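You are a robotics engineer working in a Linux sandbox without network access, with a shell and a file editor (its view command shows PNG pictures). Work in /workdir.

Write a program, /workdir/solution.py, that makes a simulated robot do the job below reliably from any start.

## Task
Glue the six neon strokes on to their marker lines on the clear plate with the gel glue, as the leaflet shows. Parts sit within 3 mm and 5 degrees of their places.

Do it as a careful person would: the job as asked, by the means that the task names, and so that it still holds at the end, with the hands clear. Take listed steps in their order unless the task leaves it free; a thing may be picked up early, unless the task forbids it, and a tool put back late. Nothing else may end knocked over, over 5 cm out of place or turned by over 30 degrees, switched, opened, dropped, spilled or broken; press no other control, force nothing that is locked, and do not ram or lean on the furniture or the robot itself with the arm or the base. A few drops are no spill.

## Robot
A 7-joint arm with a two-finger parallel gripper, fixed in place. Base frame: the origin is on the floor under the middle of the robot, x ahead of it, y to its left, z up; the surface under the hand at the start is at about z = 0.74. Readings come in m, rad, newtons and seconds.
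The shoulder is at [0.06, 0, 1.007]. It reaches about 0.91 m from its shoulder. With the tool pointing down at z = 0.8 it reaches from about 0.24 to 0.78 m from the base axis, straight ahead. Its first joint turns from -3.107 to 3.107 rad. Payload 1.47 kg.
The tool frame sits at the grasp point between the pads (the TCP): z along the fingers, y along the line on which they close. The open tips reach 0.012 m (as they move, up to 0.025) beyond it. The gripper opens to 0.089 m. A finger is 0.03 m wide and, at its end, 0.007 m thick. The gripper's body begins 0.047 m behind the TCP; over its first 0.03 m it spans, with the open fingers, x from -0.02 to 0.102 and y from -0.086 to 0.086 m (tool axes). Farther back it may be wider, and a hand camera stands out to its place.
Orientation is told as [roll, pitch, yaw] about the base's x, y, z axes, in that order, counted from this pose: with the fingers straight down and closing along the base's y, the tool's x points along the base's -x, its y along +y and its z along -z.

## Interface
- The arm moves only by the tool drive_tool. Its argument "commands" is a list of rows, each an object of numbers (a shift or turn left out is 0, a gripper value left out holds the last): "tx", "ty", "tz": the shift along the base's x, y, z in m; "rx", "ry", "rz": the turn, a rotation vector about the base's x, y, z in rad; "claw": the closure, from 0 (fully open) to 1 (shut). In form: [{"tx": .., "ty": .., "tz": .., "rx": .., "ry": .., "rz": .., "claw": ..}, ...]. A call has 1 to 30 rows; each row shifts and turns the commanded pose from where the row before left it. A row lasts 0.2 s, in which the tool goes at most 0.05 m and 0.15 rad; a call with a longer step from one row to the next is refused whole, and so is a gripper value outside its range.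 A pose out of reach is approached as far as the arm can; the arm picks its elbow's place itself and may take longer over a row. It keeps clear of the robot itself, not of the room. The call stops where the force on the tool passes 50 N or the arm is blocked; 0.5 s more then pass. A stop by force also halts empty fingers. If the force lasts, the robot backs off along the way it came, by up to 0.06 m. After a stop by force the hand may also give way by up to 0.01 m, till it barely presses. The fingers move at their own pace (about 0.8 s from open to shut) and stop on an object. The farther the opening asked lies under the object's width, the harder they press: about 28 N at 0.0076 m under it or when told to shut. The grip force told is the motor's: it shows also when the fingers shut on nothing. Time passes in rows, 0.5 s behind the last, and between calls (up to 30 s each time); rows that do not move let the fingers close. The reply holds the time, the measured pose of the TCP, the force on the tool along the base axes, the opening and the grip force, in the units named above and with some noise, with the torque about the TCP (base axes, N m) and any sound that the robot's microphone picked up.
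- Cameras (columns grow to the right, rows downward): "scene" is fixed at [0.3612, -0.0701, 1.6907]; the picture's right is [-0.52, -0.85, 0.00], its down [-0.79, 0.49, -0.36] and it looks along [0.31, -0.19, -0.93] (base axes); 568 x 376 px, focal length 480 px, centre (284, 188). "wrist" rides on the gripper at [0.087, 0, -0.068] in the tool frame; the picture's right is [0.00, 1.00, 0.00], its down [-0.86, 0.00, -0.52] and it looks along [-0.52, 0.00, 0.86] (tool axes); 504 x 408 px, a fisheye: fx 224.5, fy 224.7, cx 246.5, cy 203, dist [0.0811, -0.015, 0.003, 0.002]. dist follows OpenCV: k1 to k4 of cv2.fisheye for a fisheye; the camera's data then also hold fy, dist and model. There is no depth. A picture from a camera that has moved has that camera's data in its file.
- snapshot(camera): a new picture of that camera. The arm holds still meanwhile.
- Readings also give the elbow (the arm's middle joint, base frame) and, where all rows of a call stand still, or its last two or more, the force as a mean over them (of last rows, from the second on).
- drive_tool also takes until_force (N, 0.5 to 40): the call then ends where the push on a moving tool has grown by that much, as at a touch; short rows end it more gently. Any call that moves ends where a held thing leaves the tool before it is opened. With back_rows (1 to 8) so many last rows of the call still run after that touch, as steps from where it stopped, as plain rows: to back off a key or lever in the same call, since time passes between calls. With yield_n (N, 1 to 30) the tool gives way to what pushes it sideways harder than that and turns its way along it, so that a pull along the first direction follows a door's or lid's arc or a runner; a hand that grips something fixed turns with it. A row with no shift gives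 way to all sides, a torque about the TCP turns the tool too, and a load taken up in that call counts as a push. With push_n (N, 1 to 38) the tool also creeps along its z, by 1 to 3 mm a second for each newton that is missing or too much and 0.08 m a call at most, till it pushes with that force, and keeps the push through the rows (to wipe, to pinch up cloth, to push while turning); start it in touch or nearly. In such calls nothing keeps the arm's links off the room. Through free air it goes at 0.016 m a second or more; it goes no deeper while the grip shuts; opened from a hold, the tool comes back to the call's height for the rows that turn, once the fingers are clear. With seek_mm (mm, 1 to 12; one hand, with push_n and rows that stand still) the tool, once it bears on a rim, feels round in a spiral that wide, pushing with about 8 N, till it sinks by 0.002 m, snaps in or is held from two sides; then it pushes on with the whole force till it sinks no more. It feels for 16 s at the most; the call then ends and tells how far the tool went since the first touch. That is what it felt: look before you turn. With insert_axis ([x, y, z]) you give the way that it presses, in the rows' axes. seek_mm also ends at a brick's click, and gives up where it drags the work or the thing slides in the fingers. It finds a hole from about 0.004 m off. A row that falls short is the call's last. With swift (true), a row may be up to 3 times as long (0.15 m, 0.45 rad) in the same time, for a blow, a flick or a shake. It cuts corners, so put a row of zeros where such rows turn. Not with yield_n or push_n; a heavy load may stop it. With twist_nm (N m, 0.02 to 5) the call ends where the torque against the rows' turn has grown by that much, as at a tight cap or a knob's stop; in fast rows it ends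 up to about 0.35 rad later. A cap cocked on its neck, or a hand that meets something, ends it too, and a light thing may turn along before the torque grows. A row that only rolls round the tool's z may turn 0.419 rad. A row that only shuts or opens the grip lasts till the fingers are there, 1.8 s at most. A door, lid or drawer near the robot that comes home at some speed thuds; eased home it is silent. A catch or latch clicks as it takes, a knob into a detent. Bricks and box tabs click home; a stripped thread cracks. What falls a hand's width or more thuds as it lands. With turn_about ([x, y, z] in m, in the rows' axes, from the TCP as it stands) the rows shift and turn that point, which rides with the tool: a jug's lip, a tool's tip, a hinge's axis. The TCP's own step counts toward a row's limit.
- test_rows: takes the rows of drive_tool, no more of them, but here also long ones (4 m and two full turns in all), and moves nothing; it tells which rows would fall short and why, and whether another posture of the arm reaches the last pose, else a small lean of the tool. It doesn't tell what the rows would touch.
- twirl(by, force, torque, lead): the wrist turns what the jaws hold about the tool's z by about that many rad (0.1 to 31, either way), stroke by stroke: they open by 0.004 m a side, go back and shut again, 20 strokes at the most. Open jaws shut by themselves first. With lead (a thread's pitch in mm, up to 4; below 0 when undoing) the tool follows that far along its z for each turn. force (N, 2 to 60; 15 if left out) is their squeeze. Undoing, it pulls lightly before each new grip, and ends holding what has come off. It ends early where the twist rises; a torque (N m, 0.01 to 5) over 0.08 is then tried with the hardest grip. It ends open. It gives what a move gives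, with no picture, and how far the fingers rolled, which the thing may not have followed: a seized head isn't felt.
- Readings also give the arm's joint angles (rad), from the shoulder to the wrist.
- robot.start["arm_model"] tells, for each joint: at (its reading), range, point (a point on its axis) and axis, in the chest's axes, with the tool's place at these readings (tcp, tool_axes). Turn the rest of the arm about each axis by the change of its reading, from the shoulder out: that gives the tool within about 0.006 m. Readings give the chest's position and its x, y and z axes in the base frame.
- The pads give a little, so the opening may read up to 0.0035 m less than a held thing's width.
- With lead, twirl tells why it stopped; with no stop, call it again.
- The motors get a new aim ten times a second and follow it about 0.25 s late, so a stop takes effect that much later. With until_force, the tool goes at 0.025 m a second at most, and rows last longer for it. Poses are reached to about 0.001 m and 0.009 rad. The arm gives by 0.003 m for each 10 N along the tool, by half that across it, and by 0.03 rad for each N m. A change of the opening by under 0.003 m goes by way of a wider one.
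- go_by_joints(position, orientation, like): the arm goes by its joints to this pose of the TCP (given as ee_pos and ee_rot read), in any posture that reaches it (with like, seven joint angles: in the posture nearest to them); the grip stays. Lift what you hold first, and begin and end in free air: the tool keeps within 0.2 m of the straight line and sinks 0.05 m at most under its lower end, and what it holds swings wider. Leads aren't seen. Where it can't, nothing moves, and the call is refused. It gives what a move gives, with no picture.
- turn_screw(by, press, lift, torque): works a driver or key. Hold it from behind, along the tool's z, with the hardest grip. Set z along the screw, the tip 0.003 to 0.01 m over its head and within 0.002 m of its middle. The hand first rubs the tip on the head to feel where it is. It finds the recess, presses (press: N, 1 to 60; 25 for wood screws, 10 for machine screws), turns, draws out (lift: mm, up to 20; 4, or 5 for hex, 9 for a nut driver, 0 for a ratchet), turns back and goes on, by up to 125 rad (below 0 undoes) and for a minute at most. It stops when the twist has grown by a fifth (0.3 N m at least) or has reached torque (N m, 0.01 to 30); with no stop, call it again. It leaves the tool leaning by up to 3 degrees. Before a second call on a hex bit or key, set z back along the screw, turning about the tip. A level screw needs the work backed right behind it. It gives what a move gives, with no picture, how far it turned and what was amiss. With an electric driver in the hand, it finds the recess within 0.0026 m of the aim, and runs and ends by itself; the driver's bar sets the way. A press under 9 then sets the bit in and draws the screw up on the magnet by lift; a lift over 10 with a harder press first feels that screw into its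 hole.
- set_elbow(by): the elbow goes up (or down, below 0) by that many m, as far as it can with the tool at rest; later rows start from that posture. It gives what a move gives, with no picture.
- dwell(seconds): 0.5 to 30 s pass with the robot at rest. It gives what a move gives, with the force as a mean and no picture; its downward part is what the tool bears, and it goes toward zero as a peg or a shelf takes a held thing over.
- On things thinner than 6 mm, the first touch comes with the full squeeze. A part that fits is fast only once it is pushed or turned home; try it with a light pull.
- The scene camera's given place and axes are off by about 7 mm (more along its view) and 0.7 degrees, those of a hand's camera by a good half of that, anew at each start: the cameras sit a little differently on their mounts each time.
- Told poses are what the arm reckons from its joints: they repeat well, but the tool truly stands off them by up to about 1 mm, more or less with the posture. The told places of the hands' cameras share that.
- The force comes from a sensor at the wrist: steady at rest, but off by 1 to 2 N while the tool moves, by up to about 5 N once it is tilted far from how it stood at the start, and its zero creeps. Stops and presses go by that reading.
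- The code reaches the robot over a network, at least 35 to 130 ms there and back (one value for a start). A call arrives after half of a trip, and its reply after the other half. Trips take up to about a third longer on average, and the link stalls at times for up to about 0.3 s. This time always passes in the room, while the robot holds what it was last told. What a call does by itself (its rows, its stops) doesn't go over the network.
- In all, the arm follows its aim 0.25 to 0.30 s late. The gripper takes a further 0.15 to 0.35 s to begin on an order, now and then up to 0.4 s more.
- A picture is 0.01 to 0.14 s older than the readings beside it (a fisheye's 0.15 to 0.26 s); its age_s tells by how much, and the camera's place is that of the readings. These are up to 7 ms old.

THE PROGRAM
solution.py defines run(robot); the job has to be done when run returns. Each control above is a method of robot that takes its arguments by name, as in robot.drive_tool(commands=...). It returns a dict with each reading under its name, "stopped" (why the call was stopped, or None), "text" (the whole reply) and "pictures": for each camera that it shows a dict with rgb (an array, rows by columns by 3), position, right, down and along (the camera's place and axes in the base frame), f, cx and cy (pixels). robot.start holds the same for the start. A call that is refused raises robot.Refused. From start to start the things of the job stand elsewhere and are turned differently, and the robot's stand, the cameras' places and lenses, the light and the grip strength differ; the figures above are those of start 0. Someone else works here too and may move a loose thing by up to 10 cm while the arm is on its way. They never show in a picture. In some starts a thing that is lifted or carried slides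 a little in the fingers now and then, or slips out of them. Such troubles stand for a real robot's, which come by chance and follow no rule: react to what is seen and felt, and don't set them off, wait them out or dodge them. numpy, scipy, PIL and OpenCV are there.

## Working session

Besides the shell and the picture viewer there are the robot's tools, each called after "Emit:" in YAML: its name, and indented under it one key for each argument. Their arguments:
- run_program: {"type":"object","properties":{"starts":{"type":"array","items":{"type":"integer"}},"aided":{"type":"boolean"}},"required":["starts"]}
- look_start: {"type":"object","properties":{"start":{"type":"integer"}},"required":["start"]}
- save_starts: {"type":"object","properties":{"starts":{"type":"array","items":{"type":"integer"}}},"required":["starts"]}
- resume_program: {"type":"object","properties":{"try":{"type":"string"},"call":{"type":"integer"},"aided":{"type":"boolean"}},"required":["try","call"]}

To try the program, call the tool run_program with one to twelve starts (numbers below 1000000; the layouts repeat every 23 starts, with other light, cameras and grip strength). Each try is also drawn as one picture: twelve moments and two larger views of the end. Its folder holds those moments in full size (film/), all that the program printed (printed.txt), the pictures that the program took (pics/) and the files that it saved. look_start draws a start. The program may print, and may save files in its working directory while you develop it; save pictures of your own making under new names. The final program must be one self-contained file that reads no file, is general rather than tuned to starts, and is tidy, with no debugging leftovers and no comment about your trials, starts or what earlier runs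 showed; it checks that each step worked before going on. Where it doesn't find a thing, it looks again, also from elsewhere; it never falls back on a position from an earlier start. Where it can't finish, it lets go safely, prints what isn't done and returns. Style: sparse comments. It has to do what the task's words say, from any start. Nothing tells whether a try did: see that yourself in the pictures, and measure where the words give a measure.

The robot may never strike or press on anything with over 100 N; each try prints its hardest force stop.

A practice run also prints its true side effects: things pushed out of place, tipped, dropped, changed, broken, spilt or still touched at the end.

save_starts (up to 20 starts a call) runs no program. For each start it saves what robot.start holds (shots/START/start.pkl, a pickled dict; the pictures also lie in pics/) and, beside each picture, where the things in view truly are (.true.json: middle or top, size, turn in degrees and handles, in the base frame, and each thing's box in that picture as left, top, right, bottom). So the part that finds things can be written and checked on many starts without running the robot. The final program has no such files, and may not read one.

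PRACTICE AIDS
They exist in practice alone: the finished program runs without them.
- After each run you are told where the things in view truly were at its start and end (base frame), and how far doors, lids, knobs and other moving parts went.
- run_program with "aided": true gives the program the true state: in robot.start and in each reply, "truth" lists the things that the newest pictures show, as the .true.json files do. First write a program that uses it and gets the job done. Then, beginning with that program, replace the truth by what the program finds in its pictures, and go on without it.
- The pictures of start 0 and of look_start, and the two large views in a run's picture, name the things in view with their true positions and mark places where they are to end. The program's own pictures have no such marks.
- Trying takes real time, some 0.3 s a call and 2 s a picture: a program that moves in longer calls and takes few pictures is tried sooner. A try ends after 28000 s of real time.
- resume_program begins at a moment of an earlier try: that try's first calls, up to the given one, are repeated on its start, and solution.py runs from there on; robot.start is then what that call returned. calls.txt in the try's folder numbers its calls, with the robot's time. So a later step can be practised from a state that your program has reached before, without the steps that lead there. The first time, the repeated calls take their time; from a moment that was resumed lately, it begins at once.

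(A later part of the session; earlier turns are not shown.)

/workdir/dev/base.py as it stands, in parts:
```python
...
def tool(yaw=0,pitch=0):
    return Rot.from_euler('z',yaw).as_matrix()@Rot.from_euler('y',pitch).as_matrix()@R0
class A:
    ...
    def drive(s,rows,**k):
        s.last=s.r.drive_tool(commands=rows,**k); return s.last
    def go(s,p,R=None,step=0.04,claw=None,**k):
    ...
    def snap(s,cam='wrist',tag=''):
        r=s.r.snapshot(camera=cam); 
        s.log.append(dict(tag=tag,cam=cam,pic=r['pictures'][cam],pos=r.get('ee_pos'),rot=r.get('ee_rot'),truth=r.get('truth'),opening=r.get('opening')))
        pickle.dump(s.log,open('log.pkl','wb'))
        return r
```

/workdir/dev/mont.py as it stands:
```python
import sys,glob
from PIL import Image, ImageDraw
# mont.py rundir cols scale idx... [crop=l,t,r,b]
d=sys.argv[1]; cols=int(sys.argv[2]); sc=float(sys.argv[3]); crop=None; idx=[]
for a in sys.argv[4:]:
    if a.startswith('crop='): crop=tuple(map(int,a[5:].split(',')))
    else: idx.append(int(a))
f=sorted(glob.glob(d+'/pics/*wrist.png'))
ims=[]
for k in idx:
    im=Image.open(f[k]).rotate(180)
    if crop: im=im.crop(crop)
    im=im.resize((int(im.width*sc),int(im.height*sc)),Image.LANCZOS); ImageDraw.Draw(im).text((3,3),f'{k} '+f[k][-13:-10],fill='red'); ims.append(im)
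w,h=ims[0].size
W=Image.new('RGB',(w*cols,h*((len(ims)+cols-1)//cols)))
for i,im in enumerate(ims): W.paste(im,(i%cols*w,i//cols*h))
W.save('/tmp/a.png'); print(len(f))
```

View /tmp/a.png

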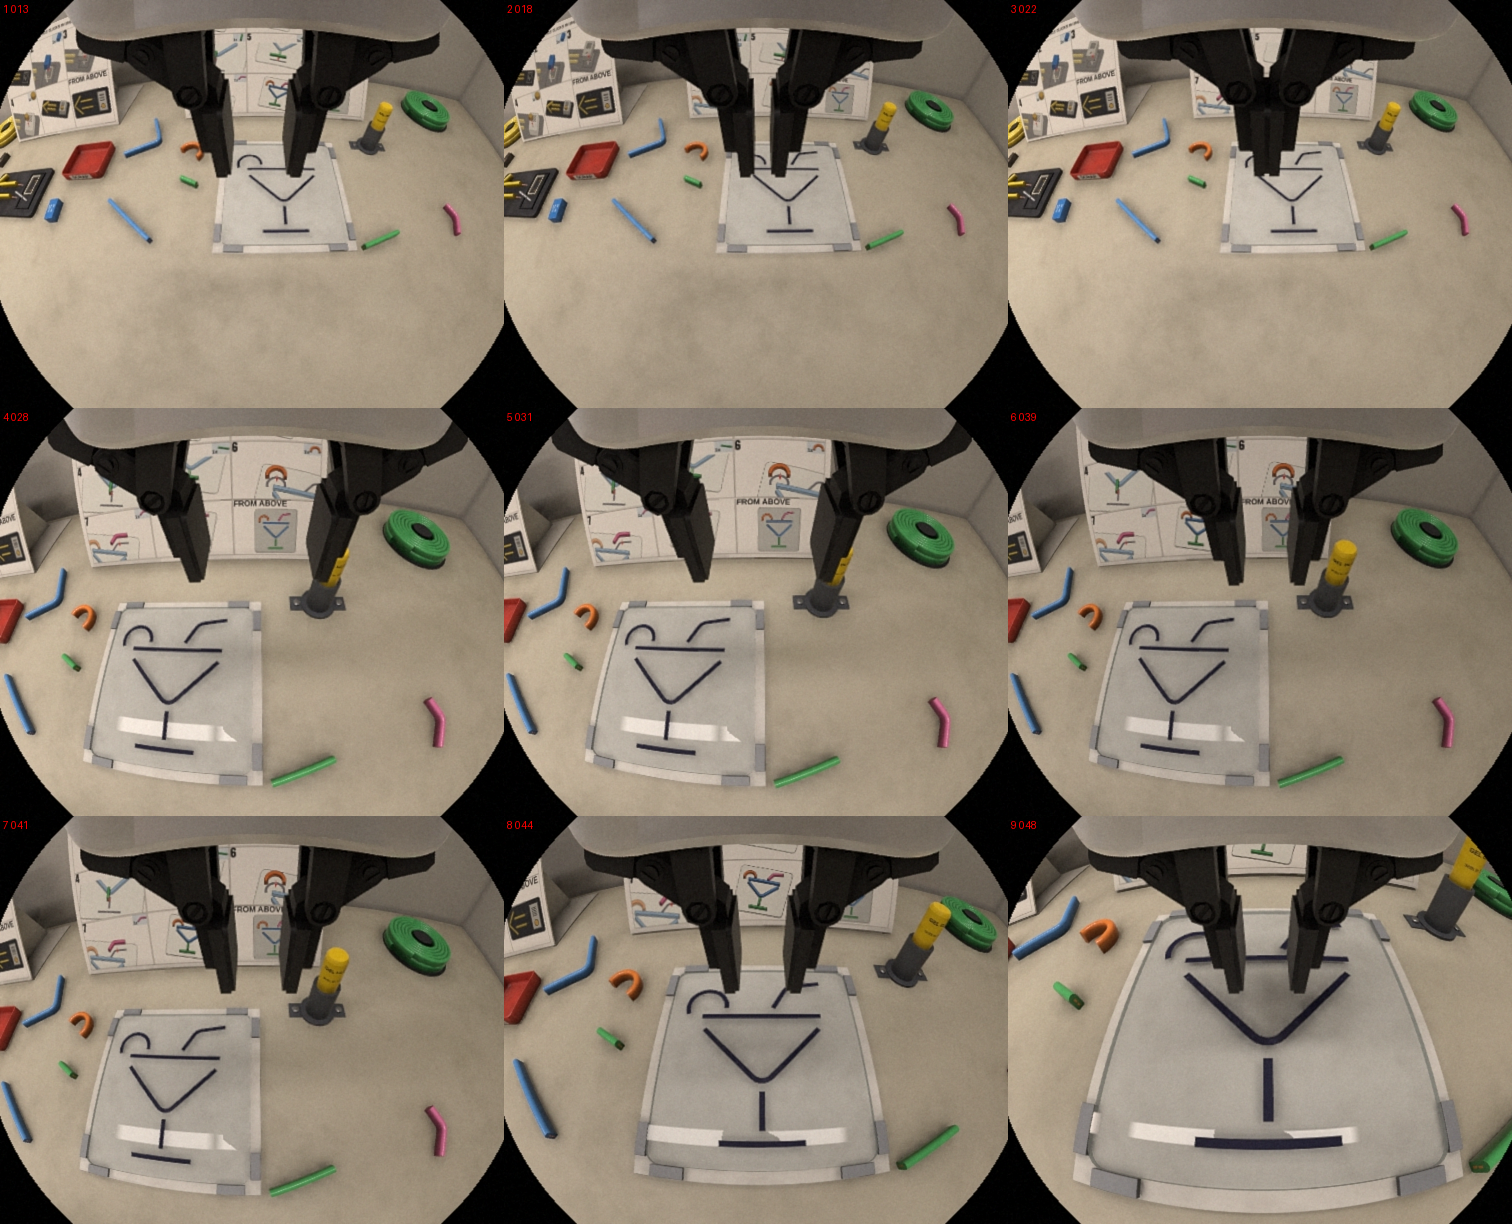

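```bash
cd /workdir; cat dev/base.py > solution.py; cat >> solution.py <<'E'
def run(robot):
    a=A(robot)
    R=tool(-0.3,-0.8)
    a.go([0.66,-0.45,0.92],R,claw=0.4); a.snap()
    a.go([0.735,-0.475,0.90],R); a.go([0.735,-0.475,0.90],R); a.snap()
    a.go([0.735,-0.475,0.828],R,step=0.01); r=a.go([0.735,-0.475,0.828],R);a.snap(); print(r['joint angles'])
    for c in [0.66,0.70,0.74]:
        r=a.drive([{'claw':c}]); r=a.drive([{}]*2); print(c,r['opening'],r['gripper_force'],r['wrist_force'],r['time_s'])
    a.snap()
    a.go([0.735,-0.475,0.90],R,step=0.01); r=a.snap(); print([t for t in r['truth'] if 'glue' in t['name']])
    R=tool(-0.1,-0.8)
    a.go([0.62,-0.28,0.88],R); a.snap(); a.snap('scene')
    r=a.go([0.62,-0.28,0.81],R,step=0.003,until_force=2); print(r['text']); a.snap()
    r=robot.dwell(seconds=1); print(r['text'])
    a.go([0.62,-0.28,0.85],R); r=a.snap(); print([t for t in r['truth'] if 'glue' in t['name']])
    a.go([0.62,-0.25,0.85],R); a.snap()
E
```

```text
(no output)
```

Emit:
run_program:
  starts: [0]
  aided: true

```text
start 0: the program ran to its end; ended at 29 s after 27 calls; force stops 0; side effects: gel glue is still touched; picture: runs/005_start0/film.png
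truly, at the start (base frame, m): blue neon vee middle [0.751, -0.003, 0.748], turned -22.0 degrees; long blue neon stroke middle [0.555, -0.016, 0.748], turned 54.0 degrees; short green neon stroke middle [0.632, -0.115, 0.748], turned 154.0 degrees; long green neon stroke middle [0.518, -0.435, 0.748], turned 108.0 degrees; orange neon curl middle [0.709, -0.112, 0.748], turned -132.0 degrees; pink neon hook middle [0.55, -0.613, 0.748], turned 150.0 degrees; marked clear plate middle [0.62, -0.28, 0.745], turned -90.0 degrees; gel glue bottle middle [0.735, -0.475, 0.8], turned -90.0 degrees
truly, at the end (base frame, m): blue neon vee middle [0.751, -0.003, 0.748], turned -22.0 degrees; long blue neon stroke middle [0.555, -0.016, 0.748], turned 54.0 degrees; short green neon stroke middle [0.632, -0.115, 0.748], turned 154.0 degrees; long green neon stroke middle [0.518, -0.435, 0.748], turned 108.0 degrees; orange neon curl middle [0.709, -0.112, 0.748], turned -132.0 degrees; pink neon hook middle [0.55, -0.613, 0.748], turned 150.0 degrees; gel glue bottle middle [0.619, -0.25, 0.822], turned -79.0 degrees; marked clear plate middle [0.62, -0.28, 0.745], turned -90.0 degrees; cocktail sign leaflet middle [0.916, -0.281, 0.873], turned -90.0 degrees; scrap tray middle [0.695, 0.135, 0.752], turned -90.0 degrees; new module middle [0.57, 0.175, 0.749], turned -84.0 degrees
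35 -0.475  0.9  ] -> [0.7349, -0.4749, 0.9006] [0.002, -0.801, -0.3] [1.3, -0.9, 0.1] 0.0528 0.0 None 4.9
go [ 0.735 -0.475  0.828] -> [0.7346, -0.475, 0.827] [-0.011, -0.798, -0.293] [1.3, -1.1, 0.0] 0.0528 0.1 None 7.4
go [ 0.735 -0.475  0.828] -> [0.735, -0.4748, 0.8283] [0.002, -0.801, -0.302] [1.3, -1.1, 0.1] 0.0528 0.1 None 8.2
[-0.7, 1.08, 0.143, 1.105, 0.627, 0.251, 2.208]
0.66 0.03 0.1 [1.6, -1.0, 0.1] 10.8
0.7 0.0268 0.0 [1.5, -1.0, 0.2] 13.1
0.74 0.0256 5.2 [1.5, -0.7, 0.1] 15.5
go [ 0.735 -0.475  0.9  ] -> [0.7353, -0.4744, 0.899] [0.002, -0.801, -0.302] [1.7, -0.7, -0.1] 0.0256 5.8 None 17.9
[{'name': 'gel glue bottle', 'centre': [0.735, -0.475, 0.871], 'size': [0.026, 0.026, 0.097], 'yaw': -90.0, 'tilt': 0, 'foot_top_z': [0.823, 0.92]}]
go [ 0.62 -0.28  0.88] -> [0.6206, -0.2799, 0.8805] [-0.007, -0.8, -0.098] [1.3, -1.0, -0.6] 0.0256 6.1 None 19.8
go [ 0.62 -0.28  0.81] -> [0.6202, -0.2805, 0.8228] [0.007, -0.801, -0.107] [1.1, -1.2, -0.1] 0.0256 5.0 stopped in row 22: the force on the tool changed by as much as was asked; the commanded pose now lies on the row's line, as far along as the tool got 25.1
time_s: 25.1
ee_pos: [0.6202, -0.2805, 0.8228]
ee_rot: [0.007, -0.801, -0.107]
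wrist_force: [1.1, -1.2, -0.1]
torque: [0.09, 0.09, 0.09]
opening: 0.0256
gripper_force: 5.0
joint angles: [-1.33, 0.826, 1.052, 2.065, 0.953, -0.311, 1.485]
elbow: [0.1601, -0.2151, 1.1871]
joints allow a turn about the tool's z of: [2.793, -6.283]
chest position: [-0.0, 0.0001, 1.0072]
chest axes: [[1.0, 0.0, 0.0], [0.0, 1.0, 0.0], [0.0, 0.0, 1.0]]
stopped in row 22: the force on the tool changed by as much as was asked; the commanded pose now lies on the row's line, as far along as the tool got
time_s: 26.9
ee_pos: [0.6204, -0.2806, 0.8229]
ee_rot: [0.007, -0.803, -0.107]
wrist_force: [1.3, -0.8, -0.3]
mean force: [1.15, -0.9, -0.43]
torque: [0.07, 0.12, 0.06]
opening: 0.0256
gripper_force: 4.9
joint angles: [-1.33, 0.826, 1.052, 2.065, 0.953, -0.311, 1.485]
elbow: [0.1603, -0.2152, 1.186]
chest position: [-0.0, 0.0001, 1.0072]
chest axes: [[1.0, 0.0, 0.0], [0.0, 1.0, 0.0], [0.0, 0.0, 1.0]]
go [ 0.62 -0.28  0.85] -> [0.6201, -0.2803, 0.8506] [-0.003, -0.797, -0.091] [1.6, -0.8, -0.1] 0.0256 5.9 None 27.9
[{'name': 'gel glue bottle', 'centre': [0.62, -0.28, 0.823], 'size': [0.026, 0.026, 0.097], 'yaw': -78.0, 'tilt': 1, 'foot_top_z': [0.774, 0.872]}]
go [ 0.62 -0.25  0.85] -> [0.6193, -0.2499, 0.8497] [0.003, -0.801, -0.108] [1.1, -1.1, -0.2] 0.0256 5.3 None 29.0
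```

```bash
cd /workdir; head -30 runs/005_start0/printed.txt | cut -c1-200; python3 dev/mont.py runs/005_start0 3 1 1 2 3 4 5 6 7 8 9; cat runs/005_start0/calls.txt | tail -12
```

```text
go [ 0.66 -0.45  0.92] -> [0.6598, -0.4508, 0.9193] [0.002, -0.801, -0.302] [1.6, -1.1, 0.1] 0.0528 0.1 None 2.5
go [ 0.735 -0.475  0.9  ] -> [0.7352, -0.4746, 0.9005] [0.002, -0.801, -0.3] [1.0, -0.7, -0.2] 0.0528 0.1 None 4.0
go [ 0.735 -0.475  0.9  ] -> [0.7349, -0.4749, 0.9006] [0.002, -0.801, -0.3] [1.3, -0.9, 0.1] 0.0528 0.0 None 4.9
go [ 0.735 -0.475  0.828] -> [0.7346, -0.475, 0.827] [-0.011, -0.798, -0.293] [1.3, -1.1, 0.0] 0.0528 0.1 None 7.4
go [ 0.735 -0.475  0.828] -> [0.735, -0.4748, 0.8283] [0.002, -0.801, -0.302] [1.3, -1.1, 0.1] 0.0528 0.1 None 8.2
[-0.7, 1.08, 0.143, 1.105, 0.627, 0.251, 2.208]
0.66 0.03 0.1 [1.6, -1.0, 0.1] 10.8
0.7 0.0268 0.0 [1.5, -1.0, 0.2] 13.1
0.74 0.0256 5.2 [1.5, -0.7, 0.1] 15.5
go [ 0.735 -0.475  0.9  ] -> [0.7353, -0.4744, 0.899] [0.002, -0.801, -0.302] [1.7, -0.7, -0.1] 0.0256 5.8 None 17.9
[{'name': 'gel glue bottle', 'centre': [0.735, -0.475, 0.871], 'size': [0.026, 0.026, 0.097], 'yaw': -90.0, 'tilt': 0, 'foot_top_z': [0.823, 0.92]}]
go [ 0.62 -0.28  0.88] -> [0.6206, -0.2799, 0.8805] [-0.007, -0.8, -0.098] [1.3, -1.0, -0.6] 0.0256 6.1 None 19.8
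go [ 0.62 -0.28  0.81] -> [0.6202, -0.2805, 0.8228] [0.007, -0.801, -0.107] [1.1, -1.2, -0.1] 0.0256 5.0 stopped in row 22: the force on the tool changed by as much as was asked; the commanded pose no
time_s: 25.1
ee_pos: [0.6202, -0.2805, 0.8228]
ee_rot: [0.007, -0.801, -0.107]
wrist_force: [1.1, -1.2, -0.1]
torque: [0.09, 0.09, 0.09]
opening: 0.0256
gripper_force: 5.0
joint angles: [-1.33, 0.826, 1.052, 2.065, 0.953, -0.311, 1.485]
elbow: [0.1601, -0.2151, 1.1871]
joints allow a turn about the tool's z of: [2.793, -6.283]
chest position: [-0.0, 0.0001, 1.0072]
chest axes: [[1.0, 0.0, 0.0], [0.0, 1.0, 0.0], [0.0, 0.0, 1.0]]
stopped in row 22: the force on the tool changed by as much as was asked; the commanded pose now lies on the row's line, as far along as the tool got
time_s: 26.9
ee_pos: [0.6204, -0.2806, 0.8229]
ee_rot: [0.007, -0.803, -0.107]
wrist_force: [1.3, -0.8, -0.3]
10
16 17.9 s drive_tool
17 18.0 s snapshot
18 19.8 s drive_tool
19 19.9 s snapshot
20 20.1 s snapshot
21 25.1 s drive_tool
22 25.2 s snapshot
23 26.9 s dwell
24 27.9 s drive_tool
25 28.0 s snapshot
26 29.0 s drive_tool
27 29.1 s snapshot
```

View /tmp/a.png

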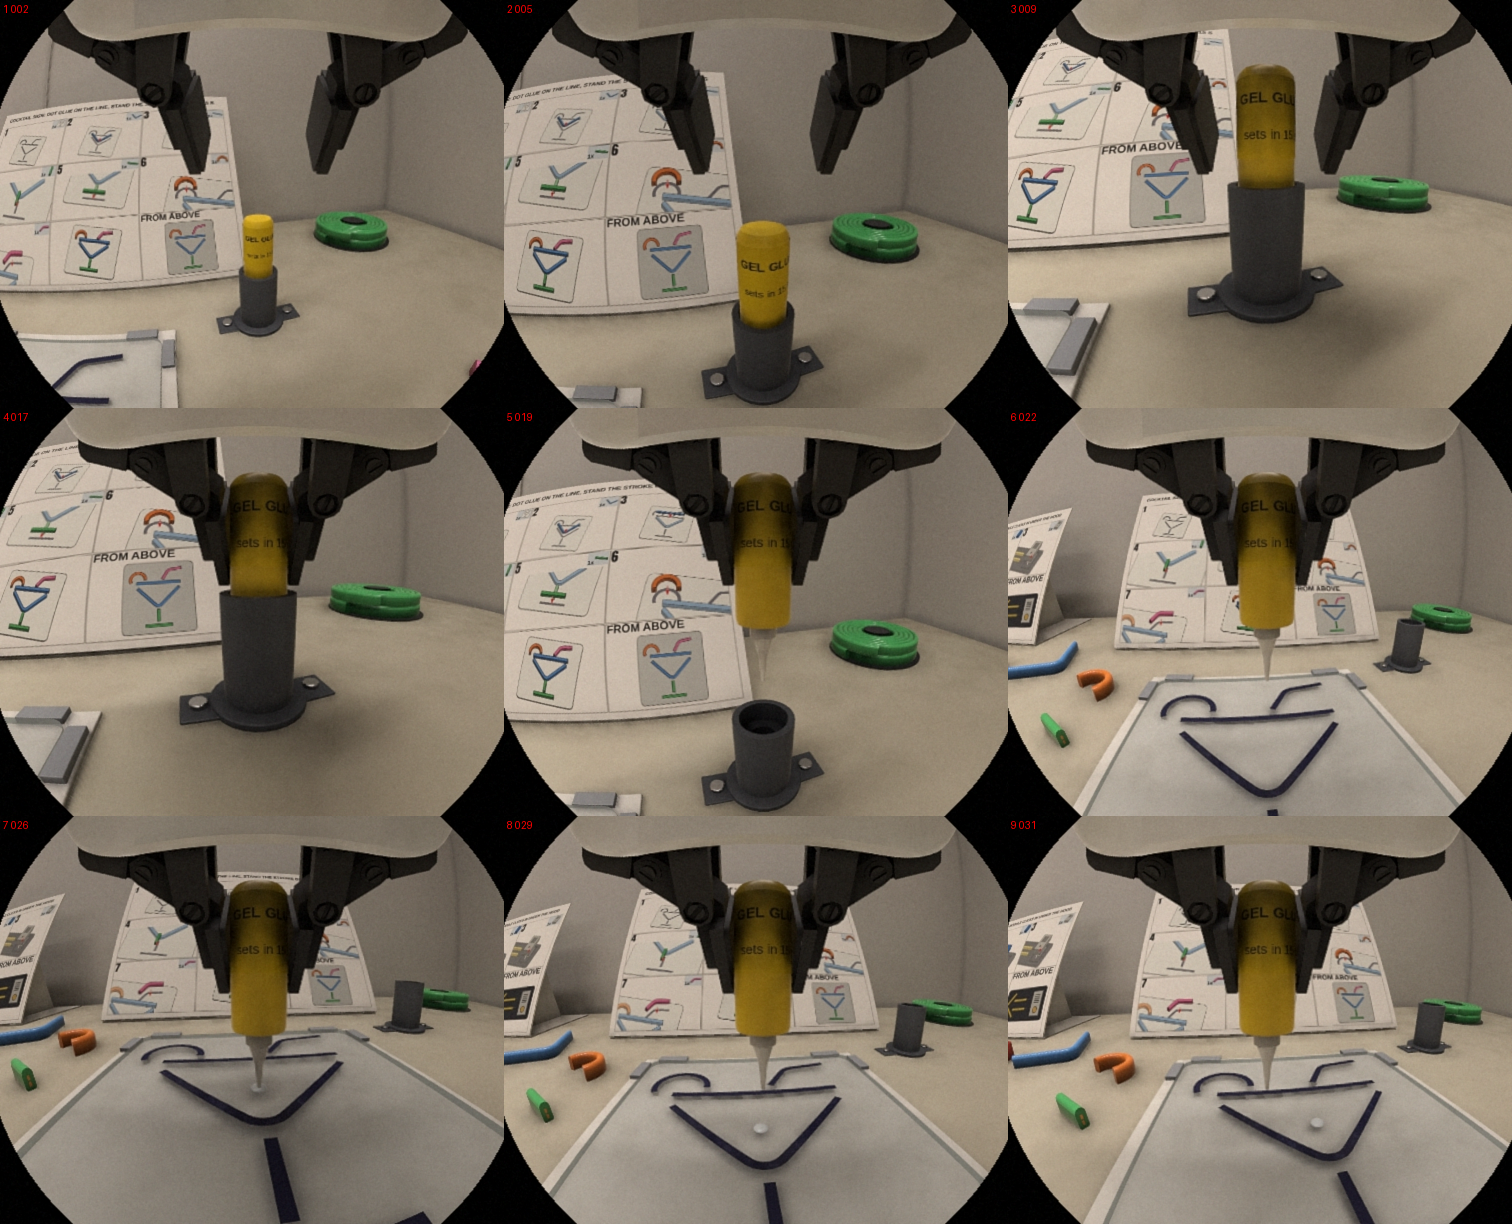

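```bash
cd /workdir; cat dev/base.py > solution.py; cat >> solution.py <<'E'
def run(robot):
    a=A(robot)
    R=tool(-0.3,-0.8)
    a.go([0.735,-0.475,0.90],R,claw=0.4); a.go([0.735,-0.475,0.90],R)
    a.go([0.735,-0.475,0.828],R,step=0.01); r=a.go([0.735,-0.475,0.828],R)
    r=a.drive([{'claw':0.74},{}])
    a.go([0.735,-0.475,0.90],R,step=0.01)
    R=tool(-0.1,-0.8)
    def dot(y,f,dw,x=0.56):
        a.go([x,y,0.835],R);a.go([x,y,0.835],R)
        r=a.go([x,y,0.815],R,step=0.001,until_force=f)
        if dw: print(robot.dwell(seconds=dw)['mean force'])
        a.go([x,y,0.835],R)
    a.go([0.56,-0.21,0.88],R)
    dot(-0.205,0.6,0); dot(-0.22,2,0); dot(-0.235,2,4); dot(-0.25,5,0)
    a.go([0.56,-0.265,0.835],R);a.go([0.56,-0.265,0.825],R);a.go([0.56,-0.265,0.825],R);robot.dwell(seconds=2);a.go([0.56,-0.265,0.835],R)
    a.go([0.56,-0.24,0.86],R); a.snap()
    for y,c in [(-0.30,0.76),(-0.315,0.78),(-0.33,0.8),(-0.345,1.0)]:
        a.go([0.56,y,0.835],R); r=a.drive([{'claw':c},{},{}]); robot.dwell(seconds=3); print(c,r['opening'],r['gripper_force'])
    a.go([0.56,-0.32,0.86],R); a.snap()
    dot(-0.36,2,0)
    a.go([0.56,-0.32,0.86],R); a.snap()
    a.go([0.58,-0.24,0.86],R)
    for k in range(6):
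        a.snap(); print(robot.dwell(seconds=30)['time_s'])
        if k>2: robot.dwell(seconds=30); robot.dwell(seconds=30)
E
```

```text
(no output)
```

Emit:
run_program:
  starts: [0]
  aided: true

```text
start 0: the program ran to its end; ended at 450 s after 70 calls; force stops 0; side effects: gel glue is still touched; picture: runs/006_start0/film.png
truly, at the start (base frame, m): blue neon vee middle [0.751, -0.003, 0.748], turned -22.0 degrees; long blue neon stroke middle [0.555, -0.016, 0.748], turned 54.0 degrees; short green neon stroke middle [0.632, -0.115, 0.748], turned 154.0 degrees; long green neon stroke middle [0.518, -0.435, 0.748], turned 108.0 degrees; orange neon curl middle [0.709, -0.112, 0.748], turned -132.0 degrees; pink neon hook middle [0.55, -0.613, 0.748], turned 150.0 degrees; marked clear plate middle [0.62, -0.28, 0.745], turned -90.0 degrees; gel glue bottle middle [0.735, -0.475, 0.8], turned -90.0 degrees
truly, at the end (base frame, m): blue neon vee middle [0.751, -0.003, 0.748], turned -22.0 degrees; long blue neon stroke middle [0.555, -0.016, 0.748], turned 54.0 degrees; short green neon stroke middle [0.632, -0.115, 0.748], turned 154.0 degrees; long green neon stroke middle [0.518, -0.435, 0.748], turned 108.0 degrees; orange neon curl middle [0.709, -0.112, 0.748], turned -132.0 degrees; pink neon hook middle [0.55, -0.613, 0.748], turned 150.0 degrees; gel glue bottle middle [0.581, -0.24, 0.833], turned -78.0 degrees; marked clear plate middle [0.62, -0.28, 0.745], turned -90.0 degrees; cocktail sign leaflet middle [0.916, -0.281, 0.873], turned -90.0 degrees; scrap tray middle [0.695, 0.135, 0.752], turned -90.0 degrees; new module middle [0.57, 0.175, 0.749], turned -84.0 degrees
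.56  -0.25   0.815] -> [0.5607, -0.2502, 0.823] [-0.005, -0.799, -0.089] [1.4, -0.6, 0.6] 0.0256 5.3 stopped in row 16: the force on the tool changed by as much as was asked; the commanded pose now lies on the row's line, as far along as the tool got 40.8
go [ 0.56  -0.25   0.835] -> [0.5589, -0.2499, 0.8351] [0.007, -0.803, -0.108] [1.1, -1.1, -0.4] 0.0256 5.5 None 41.6
go [ 0.56  -0.265  0.835] -> [0.5604, -0.2651, 0.835] [-0.005, -0.799, -0.098] [1.7, -1.0, -0.5] 0.0256 5.3 None 42.4
go [ 0.56  -0.265  0.825] -> [0.5599, -0.2649, 0.825] [-0.005, -0.799, -0.098] [1.1, -1.2, -0.4] 0.0256 5.1 None 43.3
go [ 0.56  -0.265  0.825] -> [0.5597, -0.2651, 0.8248] [0.007, -0.803, -0.108] [1.0, -0.8, -0.4] 0.0256 5.1 None 44.1
go [ 0.56  -0.265  0.835] -> [0.5603, -0.2649, 0.8348] [-0.004, -0.799, -0.091] [1.0, -0.9, -0.5] 0.0256 5.2 None 47.7
go [ 0.56 -0.24  0.86] -> [0.5599, -0.2405, 0.8601] [0.007, -0.803, -0.109] [1.4, -0.9, -0.3] 0.0256 5.5 None 48.7
go [ 0.56  -0.3    0.835] -> [0.5606, -0.2988, 0.8354] [-0.003, -0.799, -0.094] [0.8, -0.7, -0.3] 0.0256 5.6 None 49.8
0.76 0.0256 10.2
go [ 0.56  -0.315  0.835] -> [0.5605, -0.3149, 0.835] [-0.005, -0.799, -0.096] [1.1, -1.1, -0.5] 0.0256 10.4 None 55.9
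0.78 0.0256 15.9
go [ 0.56  -0.33   0.835] -> [0.5602, -0.3298, 0.8346] [0.007, -0.803, -0.103] [0.9, -0.8, -0.7] 0.0256 15.9 None 62.0
0.8 0.0256 22.4
go [ 0.56  -0.345  0.835] -> [0.56, -0.345, 0.8362] [-0.005, -0.799, -0.094] [1.3, -0.8, -0.2] 0.0256 22.1 None 67.6
1.0 0.0256 27.2
go [ 0.56 -0.32  0.86] -> [0.5599, -0.3202, 0.86] [0.0, -0.799, -0.099] [1.4, -0.9, -0.4] 0.0256 27.4 None 73.5
go [ 0.56  -0.36   0.835] -> [0.56, -0.3603, 0.835] [0.002, -0.799, -0.103] [1.2, -1.0, -0.1] 0.0256 27.2 None 74.6
go [ 0.56  -0.36   0.835] -> [0.5597, -0.3599, 0.8348] [0.002, -0.798, -0.103] [1.3, -0.4, -0.5] 0.0256 27.6 None 75.4
go [ 0.56  -0.36   0.815] -> [0.5598, -0.3602, 0.8233] [0.002, -0.798, -0.103] [1.2, -0.6, 0.5] 0.0256 27.5 stopped in row 15: the force on the tool changed by as much as was asked; the commanded pose now lies on the row's line, as far along as the tool got 78.9
go [ 0.56  -0.36   0.835] -> [0.5594, -0.3597, 0.8342] [0.002, -0.798, -0.103] [1.0, -1.0, -0.5] 0.0256 27.5 None 79.8
go [ 0.56 -0.32  0.86] -> [0.5601, -0.3201, 0.8602] [-0.004, -0.805, -0.099] [1.5, -0.7, -0.4] 0.0256 27.8 None 81.0
go [ 0.58 -0.24  0.86] -> [0.5807, -0.2403, 0.8601] [0.001, -0.797, -0.096] [1.2, -1.1, -0.3] 0.0256 27.5 None 82.3
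113.0
143.8
174.5
205.2
297.2
389.1
```

```bash
cd /workdir; grep -v "None" runs/006_start0/printed.txt | cut -c1-130; python3 dev/mont.py runs/006_start0 3 2 1 2 3 4 5 6 7 8 9 crop=130,240,390,380
```

```text
go [ 0.56  -0.205  0.815] -> [0.56, -0.2056, 0.8321] [-0.005, -0.799, -0.094] [1.1, -1.1, -0.4] 0.0256 5.7 stopped in row 5: the f
go [ 0.56  -0.22   0.815] -> [0.5593, -0.2197, 0.823] [-0.004, -0.798, -0.103] [1.0, -1.0, 0.5] 0.0256 5.4 stopped in row 15: the 
go [ 0.56  -0.235  0.815] -> [0.5601, -0.2354, 0.8232] [0.007, -0.801, -0.101] [1.2, -1.2, 0.3] 0.0256 5.8 stopped in row 14: the 
[0.99, -1.07, 0.17]
go [ 0.56  -0.25   0.815] -> [0.5607, -0.2502, 0.823] [-0.005, -0.799, -0.089] [1.4, -0.6, 0.6] 0.0256 5.3 stopped in row 16: the 
0.76 0.0256 10.2
0.78 0.0256 15.9
0.8 0.0256 22.4
1.0 0.0256 27.2
go [ 0.56  -0.36   0.815] -> [0.5598, -0.3602, 0.8233] [0.002, -0.798, -0.103] [1.2, -0.6, 0.5] 0.0256 27.5 stopped in row 15: the
113.0
143.8
174.5
205.2
297.2
389.1
10
```

View /tmp/a.png

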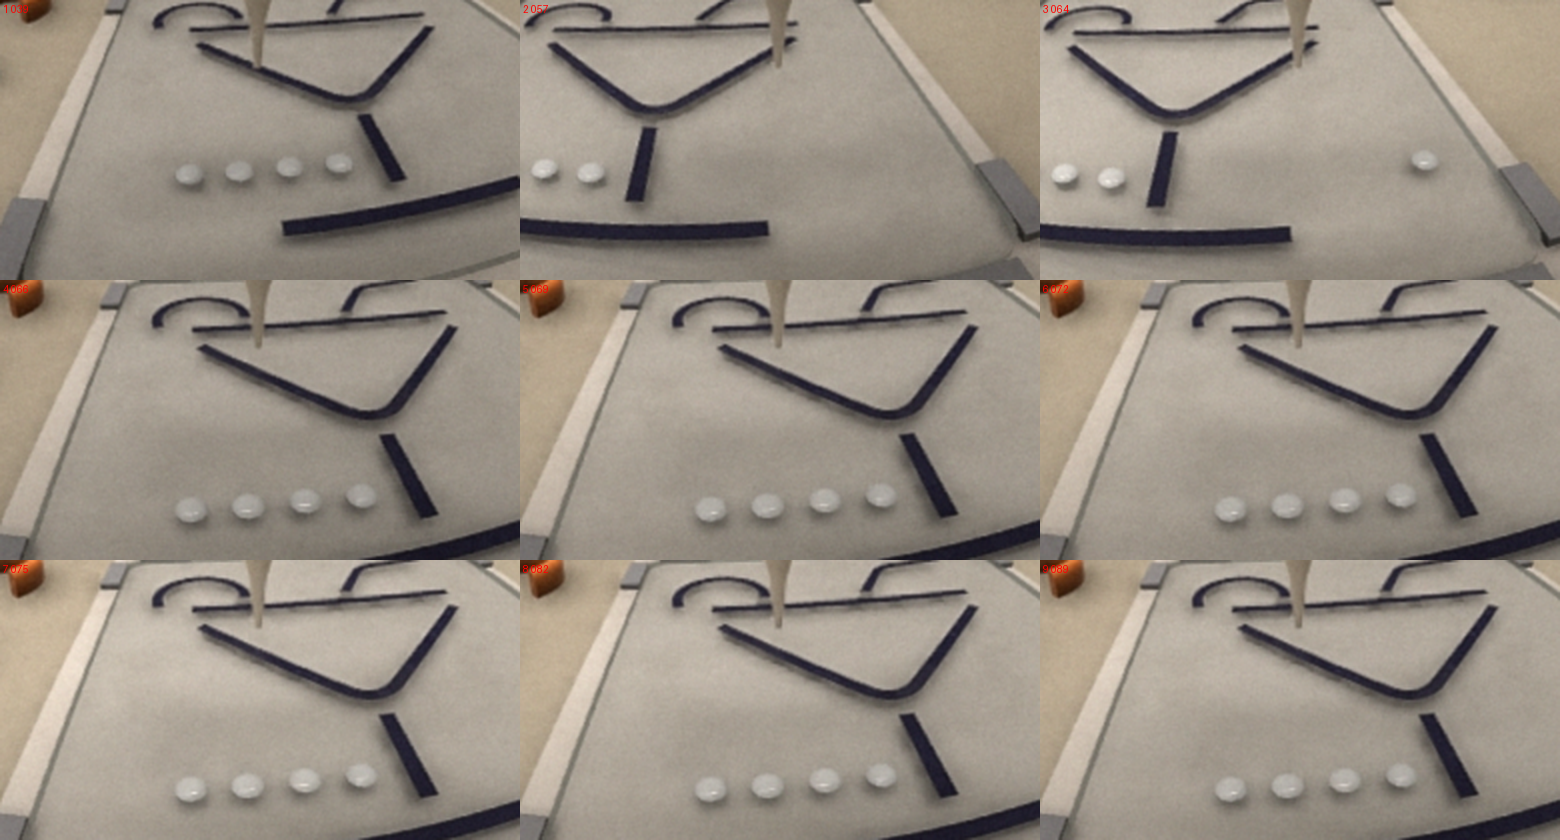

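```bash
cd /workdir
cat dev/base.py > solution.py; cat >> solution.py <<'E'
def run(robot):
    a=A(robot)
    def view(p,R,tag):
        a.go(p,R); robot.dwell(seconds=0.5); a.snap(tag=tag)
    for yaw,z,dx in [(0,.85,0.03),(0,.80,0.05),(0,.80,0.0),(0.8,.83,0.03),(1.6,.80,0.04),(2.4,.84,0.03),(3.1,.80,0.03),(3.9,.83,0.03),(4.7,.80,0.04),(4.7,.88,0.04)]:
        view([0.62+dx*np.cos(yaw),-0.28+dx*np.sin(yaw),z],tool(yaw,0),'plate')
    a.go([0.6,-0.2,0.9],tool(2.4,0))
    for name,c,yaws in [('lb',(0.555,-0.016),[np.radians(54),np.radians(144),np.radians(234)]),('sg',(0.632,-0.115),[np.radians(244),np.radians(154),np.radians(64)]),('curl',(0.709,-0.112),[0.7,2.0,3.5,5]),('vee',(0.751,-0.003),[5,3.5,2,0.7])]:
        for k,yaw in enumerate(yaws):
            dx=0.0 if name!='lb' else -0.03*(k!=1)
            p=np.array([c[0]+dx*np.cos(yaw),c[1]+dx*np.sin(yaw),0.785])
            view(p,tool(yaw,0),name)
    a.go([0.6,-0.2,0.9],tool(0.7,0))
    for name,c,yaws in [('lg',(0.518,-0.435),[0.3,1.88,3.4,5]),('hook',(0.52,-0.58),[4.5,3.0,1.5,0.0])]:
        for k,yaw in enumerate(yaws):
            view([c[0],c[1],0.785],tool(yaw,0),name)
E
```

```text
(no output)
```

Emit:
run_program:
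  starts: [0]
  aided: true

```text
start 0: the program ran to its end; ended at 119 s after 98 calls; force stops 0; side effects: none; picture: runs/007_start0/film.png
truly, at the start (base frame, m): blue neon vee middle [0.751, -0.003, 0.748], turned -22.0 degrees; long blue neon stroke middle [0.555, -0.016, 0.748], turned 54.0 degrees; short green neon stroke middle [0.632, -0.115, 0.748], turned 154.0 degrees; long green neon stroke middle [0.518, -0.435, 0.748], turned 108.0 degrees; orange neon curl middle [0.709, -0.112, 0.748], turned -132.0 degrees; pink neon hook middle [0.55, -0.613, 0.748], turned 150.0 degrees; marked clear plate middle [0.62, -0.28, 0.745], turned -90.0 degrees; gel glue bottle middle [0.735, -0.475, 0.8], turned -90.0 degrees
truly, at the end (base frame, m): blue neon vee middle [0.751, -0.003, 0.748], turned -22.0 degrees; long blue neon stroke middle [0.555, -0.016, 0.748], turned 54.0 degrees; short green neon stroke middle [0.632, -0.115, 0.748], turned 154.0 degrees; long green neon stroke middle [0.518, -0.435, 0.748], turned 108.0 degrees; orange neon curl middle [0.709, -0.112, 0.748], turned -132.0 degrees; pink neon hook middle [0.55, -0.613, 0.748], turned 150.0 degrees; gel glue bottle middle [0.735, -0.475, 0.8], turned -90.0 degrees; marked clear plate middle [0.62, -0.28, 0.745], turned -90.0 degrees; green neon reel middle [0.895, -0.725, 0.758], turned -84.0 degrees
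 [0.5548, -0.0162, 0.786] [-0.004, -0.002, 2.52] [-0.1, -0.1, 0.5] 0.0888 0.0 None 41.1
go [0.5726 0.0083 0.785 ] -> [0.5731, 0.0075, 0.7847] [0.002, 0.002, -2.203] [0.2, 0.0, 0.1] 0.0888 0.1 None 45.4
go [ 0.632 -0.115  0.785] -> [0.632, -0.1133, 0.7847] [-0.002, -0.003, -2.016] [0.0, 0.7, 0.6] 0.0888 0.1 None 48.0
go [ 0.632 -0.115  0.785] -> [0.6316, -0.116, 0.785] [0.002, -0.003, 2.681] [-0.1, 0.1, 0.0] 0.0888 0.1 None 52.3
go [ 0.632 -0.115  0.785] -> [0.6317, -0.1141, 0.7849] [-0.007, 0.001, 1.119] [0.3, -0.1, 0.4] 0.0888 0.0 None 57.3
go [ 0.709 -0.112  0.785] -> [0.7095, -0.1112, 0.7847] [0.005, 0.0, 0.702] [-0.1, 0.2, 0.2] 0.0888 0.1 None 60.0
go [ 0.709 -0.112  0.785] -> [0.7077, -0.1131, 0.7846] [0.0, 0.002, 1.996] [-0.6, -0.4, 0.1] 0.0888 0.2 None 63.9
go [ 0.709 -0.112  0.785] -> [0.71, -0.1116, 0.7852] [0.002, 0.0, -2.782] [0.2, -0.2, 0.1] 0.0888 0.0 None 68.0
go [ 0.709 -0.112  0.785] -> [0.708, -0.1115, 0.7852] [-0.003, 0.002, -1.279] [0.1, 0.1, 0.3] 0.0888 0.0 None 72.0
go [ 0.751 -0.003  0.785] -> [0.7512, -0.0051, 0.7851] [0.002, -0.003, -1.286] [0.2, 0.4, 0.1] 0.0888 0.1 None 75.3
go [ 0.751 -0.003  0.785] -> [0.7511, -0.0028, 0.7848] [0.0, 0.004, -2.784] [-0.1, 0.4, 0.2] 0.0888 0.1 None 79.4
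go [ 0.751 -0.003  0.785] -> [0.751, -0.0029, 0.7852] [-0.004, 0.0, 1.993] [-0.2, -0.2, 0.1] 0.0888 0.1 None 83.7
go [ 0.751 -0.003  0.785] -> [0.7514, -0.003, 0.7854] [0.002, -0.002, 0.705] [-0.2, 0.0, 0.1] 0.0888 0.0 None 87.8
go [ 0.6 -0.2  0.9] -> [0.5996, -0.1986, 0.8992] [0.004, -0.004, 0.708] [0.0, 0.3, 0.5] 0.0888 0.1 None 91.1
go [ 0.518 -0.435  0.785] -> [0.5182, -0.434, 0.7854] [-0.004, 0.005, 0.295] [-0.1, 0.1, 0.5] 0.0888 0.1 None 93.9
go [ 0.518 -0.435  0.785] -> [0.5184, -0.4351, 0.7852] [0.0, -0.004, 1.883] [0.3, 0.0, 0.2] 0.0888 0.0 None 98.2
go [ 0.518 -0.435  0.785] -> [0.5181, -0.435, 0.7853] [0.002, 0.002, -2.886] [0.1, 0.4, 0.3] 0.0888 0.2 None 102.2
go [ 0.518 -0.435  0.785] -> [0.5189, -0.4348, 0.7857] [-0.002, 0.002, -1.284] [0.1, 0.1, 0.1] 0.0888 0.0 None 106.6
go [ 0.52  -0.58   0.785] -> [0.5187, -0.5603, 0.7855] [0.001, -0.002, -1.718] [-0.3, -0.4, 0.9] 0.0888 0.1 None 109.7
go [ 0.52  -0.58   0.785] -> [0.5174, -0.5621, 0.7849] [0.004, -0.002, -2.042] [-0.4, 0.0, 0.2] 0.0888 0.0 None 112.3
go [ 0.52  -0.58   0.785] -> [0.5174, -0.5636, 0.7849] [0.007, -0.003, -2.522] [0.1, 0.1, 0.3] 0.0888 0.0 None 114.9
go [ 0.52  -0.58   0.785] -> [0.5165, -0.5645, 0.785] [0.007, -0.004, -2.12] [0.3, -0.2, 0.0] 0.0888 0.0 None 117.6
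```

```bash
cd /workdir; cut -c1-90 runs/007_start0/printed.txt | awk 'NR%3==1'; python3 dev/mont.py runs/007_start0 3 2.5 11 12 13 14 15 17 18 26 27  crop=160,130,360,290
```

```text
go [ 0.65 -0.28  0.85] -> [0.65, -0.2803, 0.8508] [-0.002, -0.002, 0.002] [-0.1, 0.0, 0.2]
go [ 0.6409 -0.2585  0.83  ] -> [0.6412, -0.2592, 0.8303] [0.004, 0.003, 0.803] [0.2, -0.1
go [ 0.59   -0.2788  0.8   ] -> [0.5903, -0.2783, 0.8002] [0.003, 0.002, 3.1] [-0.2, 0.0, 
go [ 0.6195 -0.32    0.88  ] -> [0.6191, -0.3201, 0.8792] [0.0, 0.002, -1.585] [0.1, 0.2, 
go [ 0.555 -0.016  0.785] -> [0.5548, -0.0162, 0.786] [-0.004, -0.002, 2.52] [-0.1, -0.1, 
go [ 0.632 -0.115  0.785] -> [0.6316, -0.116, 0.785] [0.002, -0.003, 2.681] [-0.1, 0.1, 0.
go [ 0.709 -0.112  0.785] -> [0.7077, -0.1131, 0.7846] [0.0, 0.002, 1.996] [-0.6, -0.4, 0.
go [ 0.751 -0.003  0.785] -> [0.7512, -0.0051, 0.7851] [0.002, -0.003, -1.286] [0.2, 0.4, 
go [ 0.751 -0.003  0.785] -> [0.7514, -0.003, 0.7854] [0.002, -0.002, 0.705] [-0.2, 0.0, 0
go [ 0.518 -0.435  0.785] -> [0.5184, -0.4351, 0.7852] [0.0, -0.004, 1.883] [0.3, 0.0, 0.2
go [ 0.52  -0.58   0.785] -> [0.5187, -0.5603, 0.7855] [0.001, -0.002, -1.718] [-0.3, -0.4
go [ 0.52  -0.58   0.785] -> [0.5165, -0.5645, 0.785] [0.007, -0.004, -2.12] [0.3, -0.2, 0
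33
```

View /tmp/a.png

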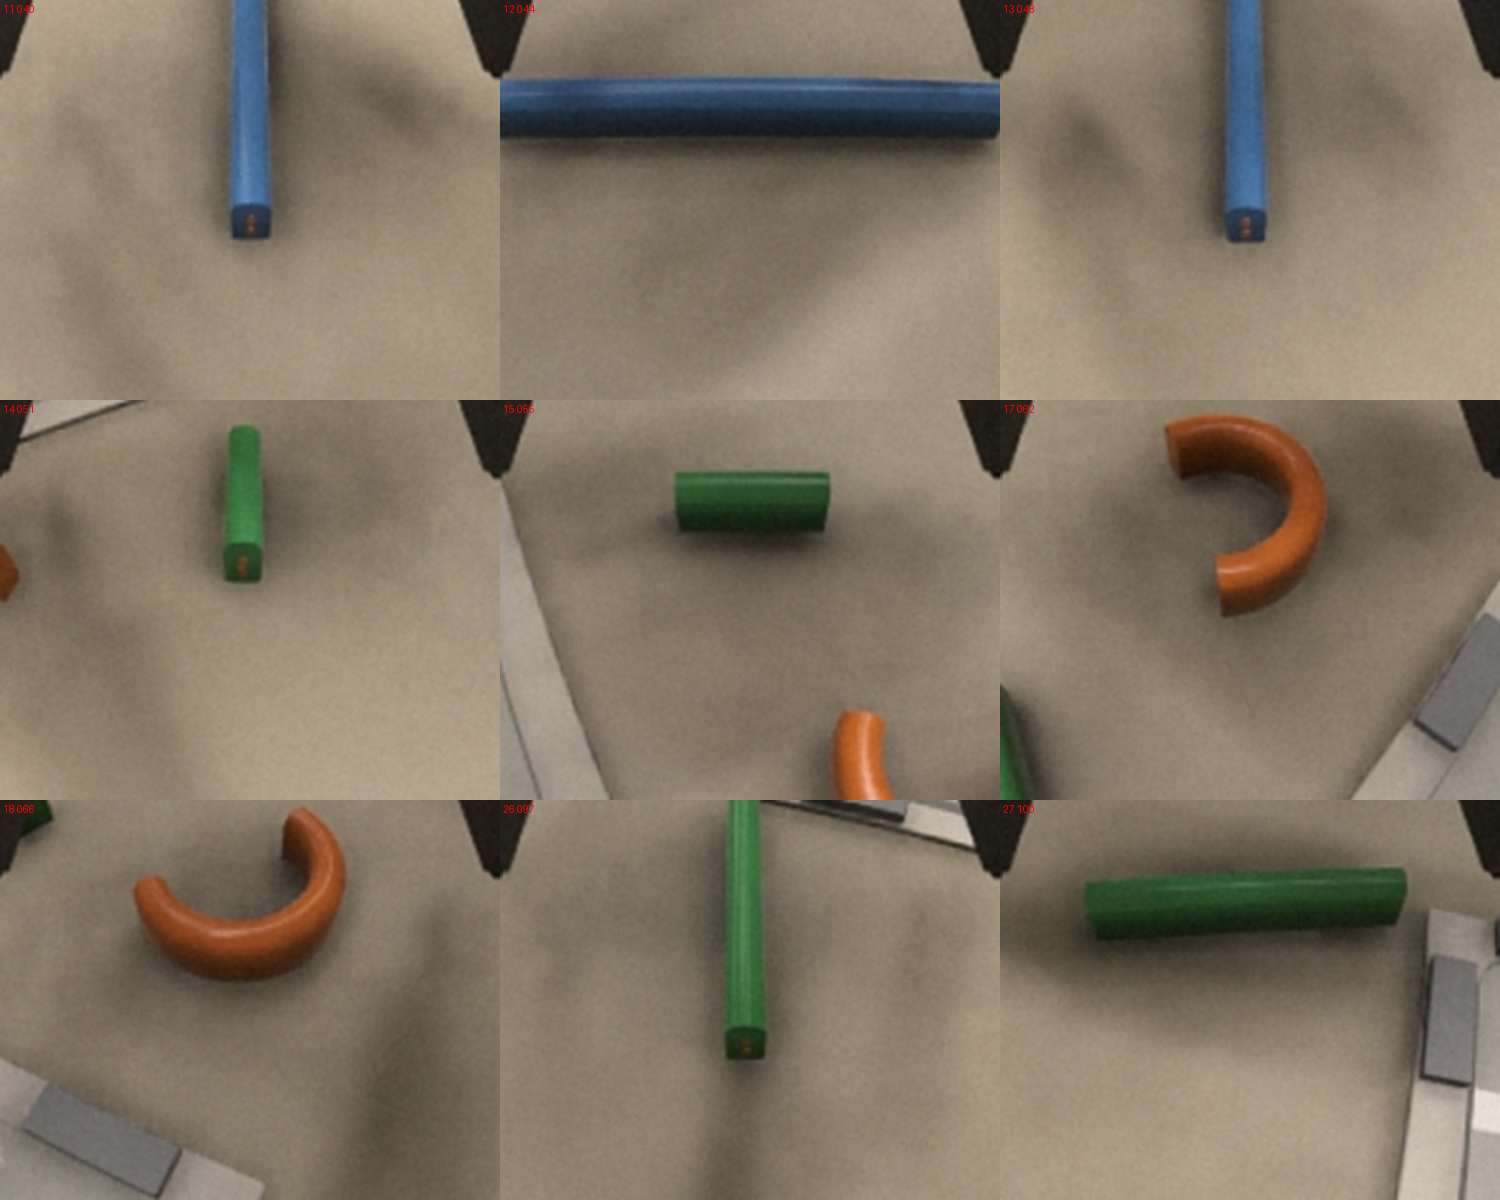

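```bash
cd /workdir; cat > dev/cam.py <<'E'
import numpy as np, cv2
from scipy.spatial.transform import Rotation as Rot
class View:
    def __init__(s,pic):
        s.rgb=pic['rgb']; s.c=np.array(pic['position'],float)
        u,_,vt=np.linalg.svd(np.array([pic['right'],pic['down'],pic['along']],float).T); s.R=u@vt
        s.f=np.array([pic['f'],pic.get('fy',pic['f'])]); s.pp=np.array([pic['cx'],pic['cy']])
        s.k=np.array(pic['dist']) if pic.get('model')=='fisheye' else None
    def pose(s,cal):
        return s.c+s.R@cal[:3], s.R@Rot.from_rotvec(cal[3:6]).as_matrix()
    def project(s,P,cal=np.zeros(6)):
        c,R=s.pose(cal); q=(np.asarray(P)-c)@R
        if s.k is None: return q[...,:2]/q[...,2:]*s.f+s.pp
        r=np.hypot(q[...,0],q[...,1])+1e-12; t=np.arctan2(r,q[...,2]); t2=t*t
        d=t*(1+t2*(s.k[0]+t2*(s.k[1]+t2*(s.k[2]+t2*s.k[3]))))
        return q[...,:2]*(d/r)[...,None]*s.f+s.pp
    def local(s,uv):
        m=(np.asarray(uv,float)-s.pp)/s.f
        if s.k is None:
            q=np.c_[m,np.ones(len(m))]; return q/np.linalg.norm(q,axis=1)[:,None]
        d=np.hypot(*m.T)+1e-12; t=d.copy()
        for _ in range(12):
            t2=t*t; t=d/(1+t2*(s.k[0]+t2*(s.k[1]+t2*(s.k[2]+t2*s.k[3]))))
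        return np.c_[m*(np.sin(t)/d)[:,None],np.cos(t)]
    def top(s,x0,x1,y0,y1,z,res,cal=np.zeros(6)):
        X,Y=np.meshgrid(np.arange(x1,x0,-res),np.arange(y1,y0,-res),indexing='ij')
        uv=s.project(np.dstack([X,Y,np.full_like(X,z)]),cal).astype('f4')
        return cv2.remap(s.rgb,uv[...,0],uv[...,1],cv2.INTER_LINEAR)
E
cat > dev/t1.py <<'E'
import pickle,sys; sys.path.insert(0,'dev')
from cam import *
L=pickle.load(open('runs/007_start0/log.pkl','rb'))
ims=[View(L[k]['pic']).top(.50,.74,-.40,-.16,.747,0.0003) for k in (1,6)]
for im in ims:
    for k in range(0,801,100): cv2.line(im,(k,0),(k,800),(255,0,0),1); cv2.line(im,(0,k),(800,k),(255,0,0),1)
cv2.imwrite('/tmp/a.png',np.hstack(ims)[...,::-1])
print(L[1]['pic'].keys(), {k:v for k,v in L[1]['pic'].items() if k!='rgb'},L[1]['pos'])
E
python3 dev/t1.py
```

```text
dict_keys(['position', 'right', 'down', 'along', 'f', 'cx', 'cy', 'fy', 'dist', 'model', 'age_s', 'rgb']) {'position': array([ 0.5826, -0.2809,  0.8671]), 'right': array([-2.1e-03,  1.0e+00, -7.0e-04]), 'down': array([0.855 , 0.0021, 0.5186]), 'along': array([ 5.186e-01,  5.000e-04, -8.550e-01]), 'f': 224.5, 'cx': 246.5, 'cy': 203.0, 'fy': 224.7, 'dist': array([ 0.0811, -0.015 ,  0.003 ,  0.002 ]), 'model': 'fisheye', 'age_s': 0.189} None
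```

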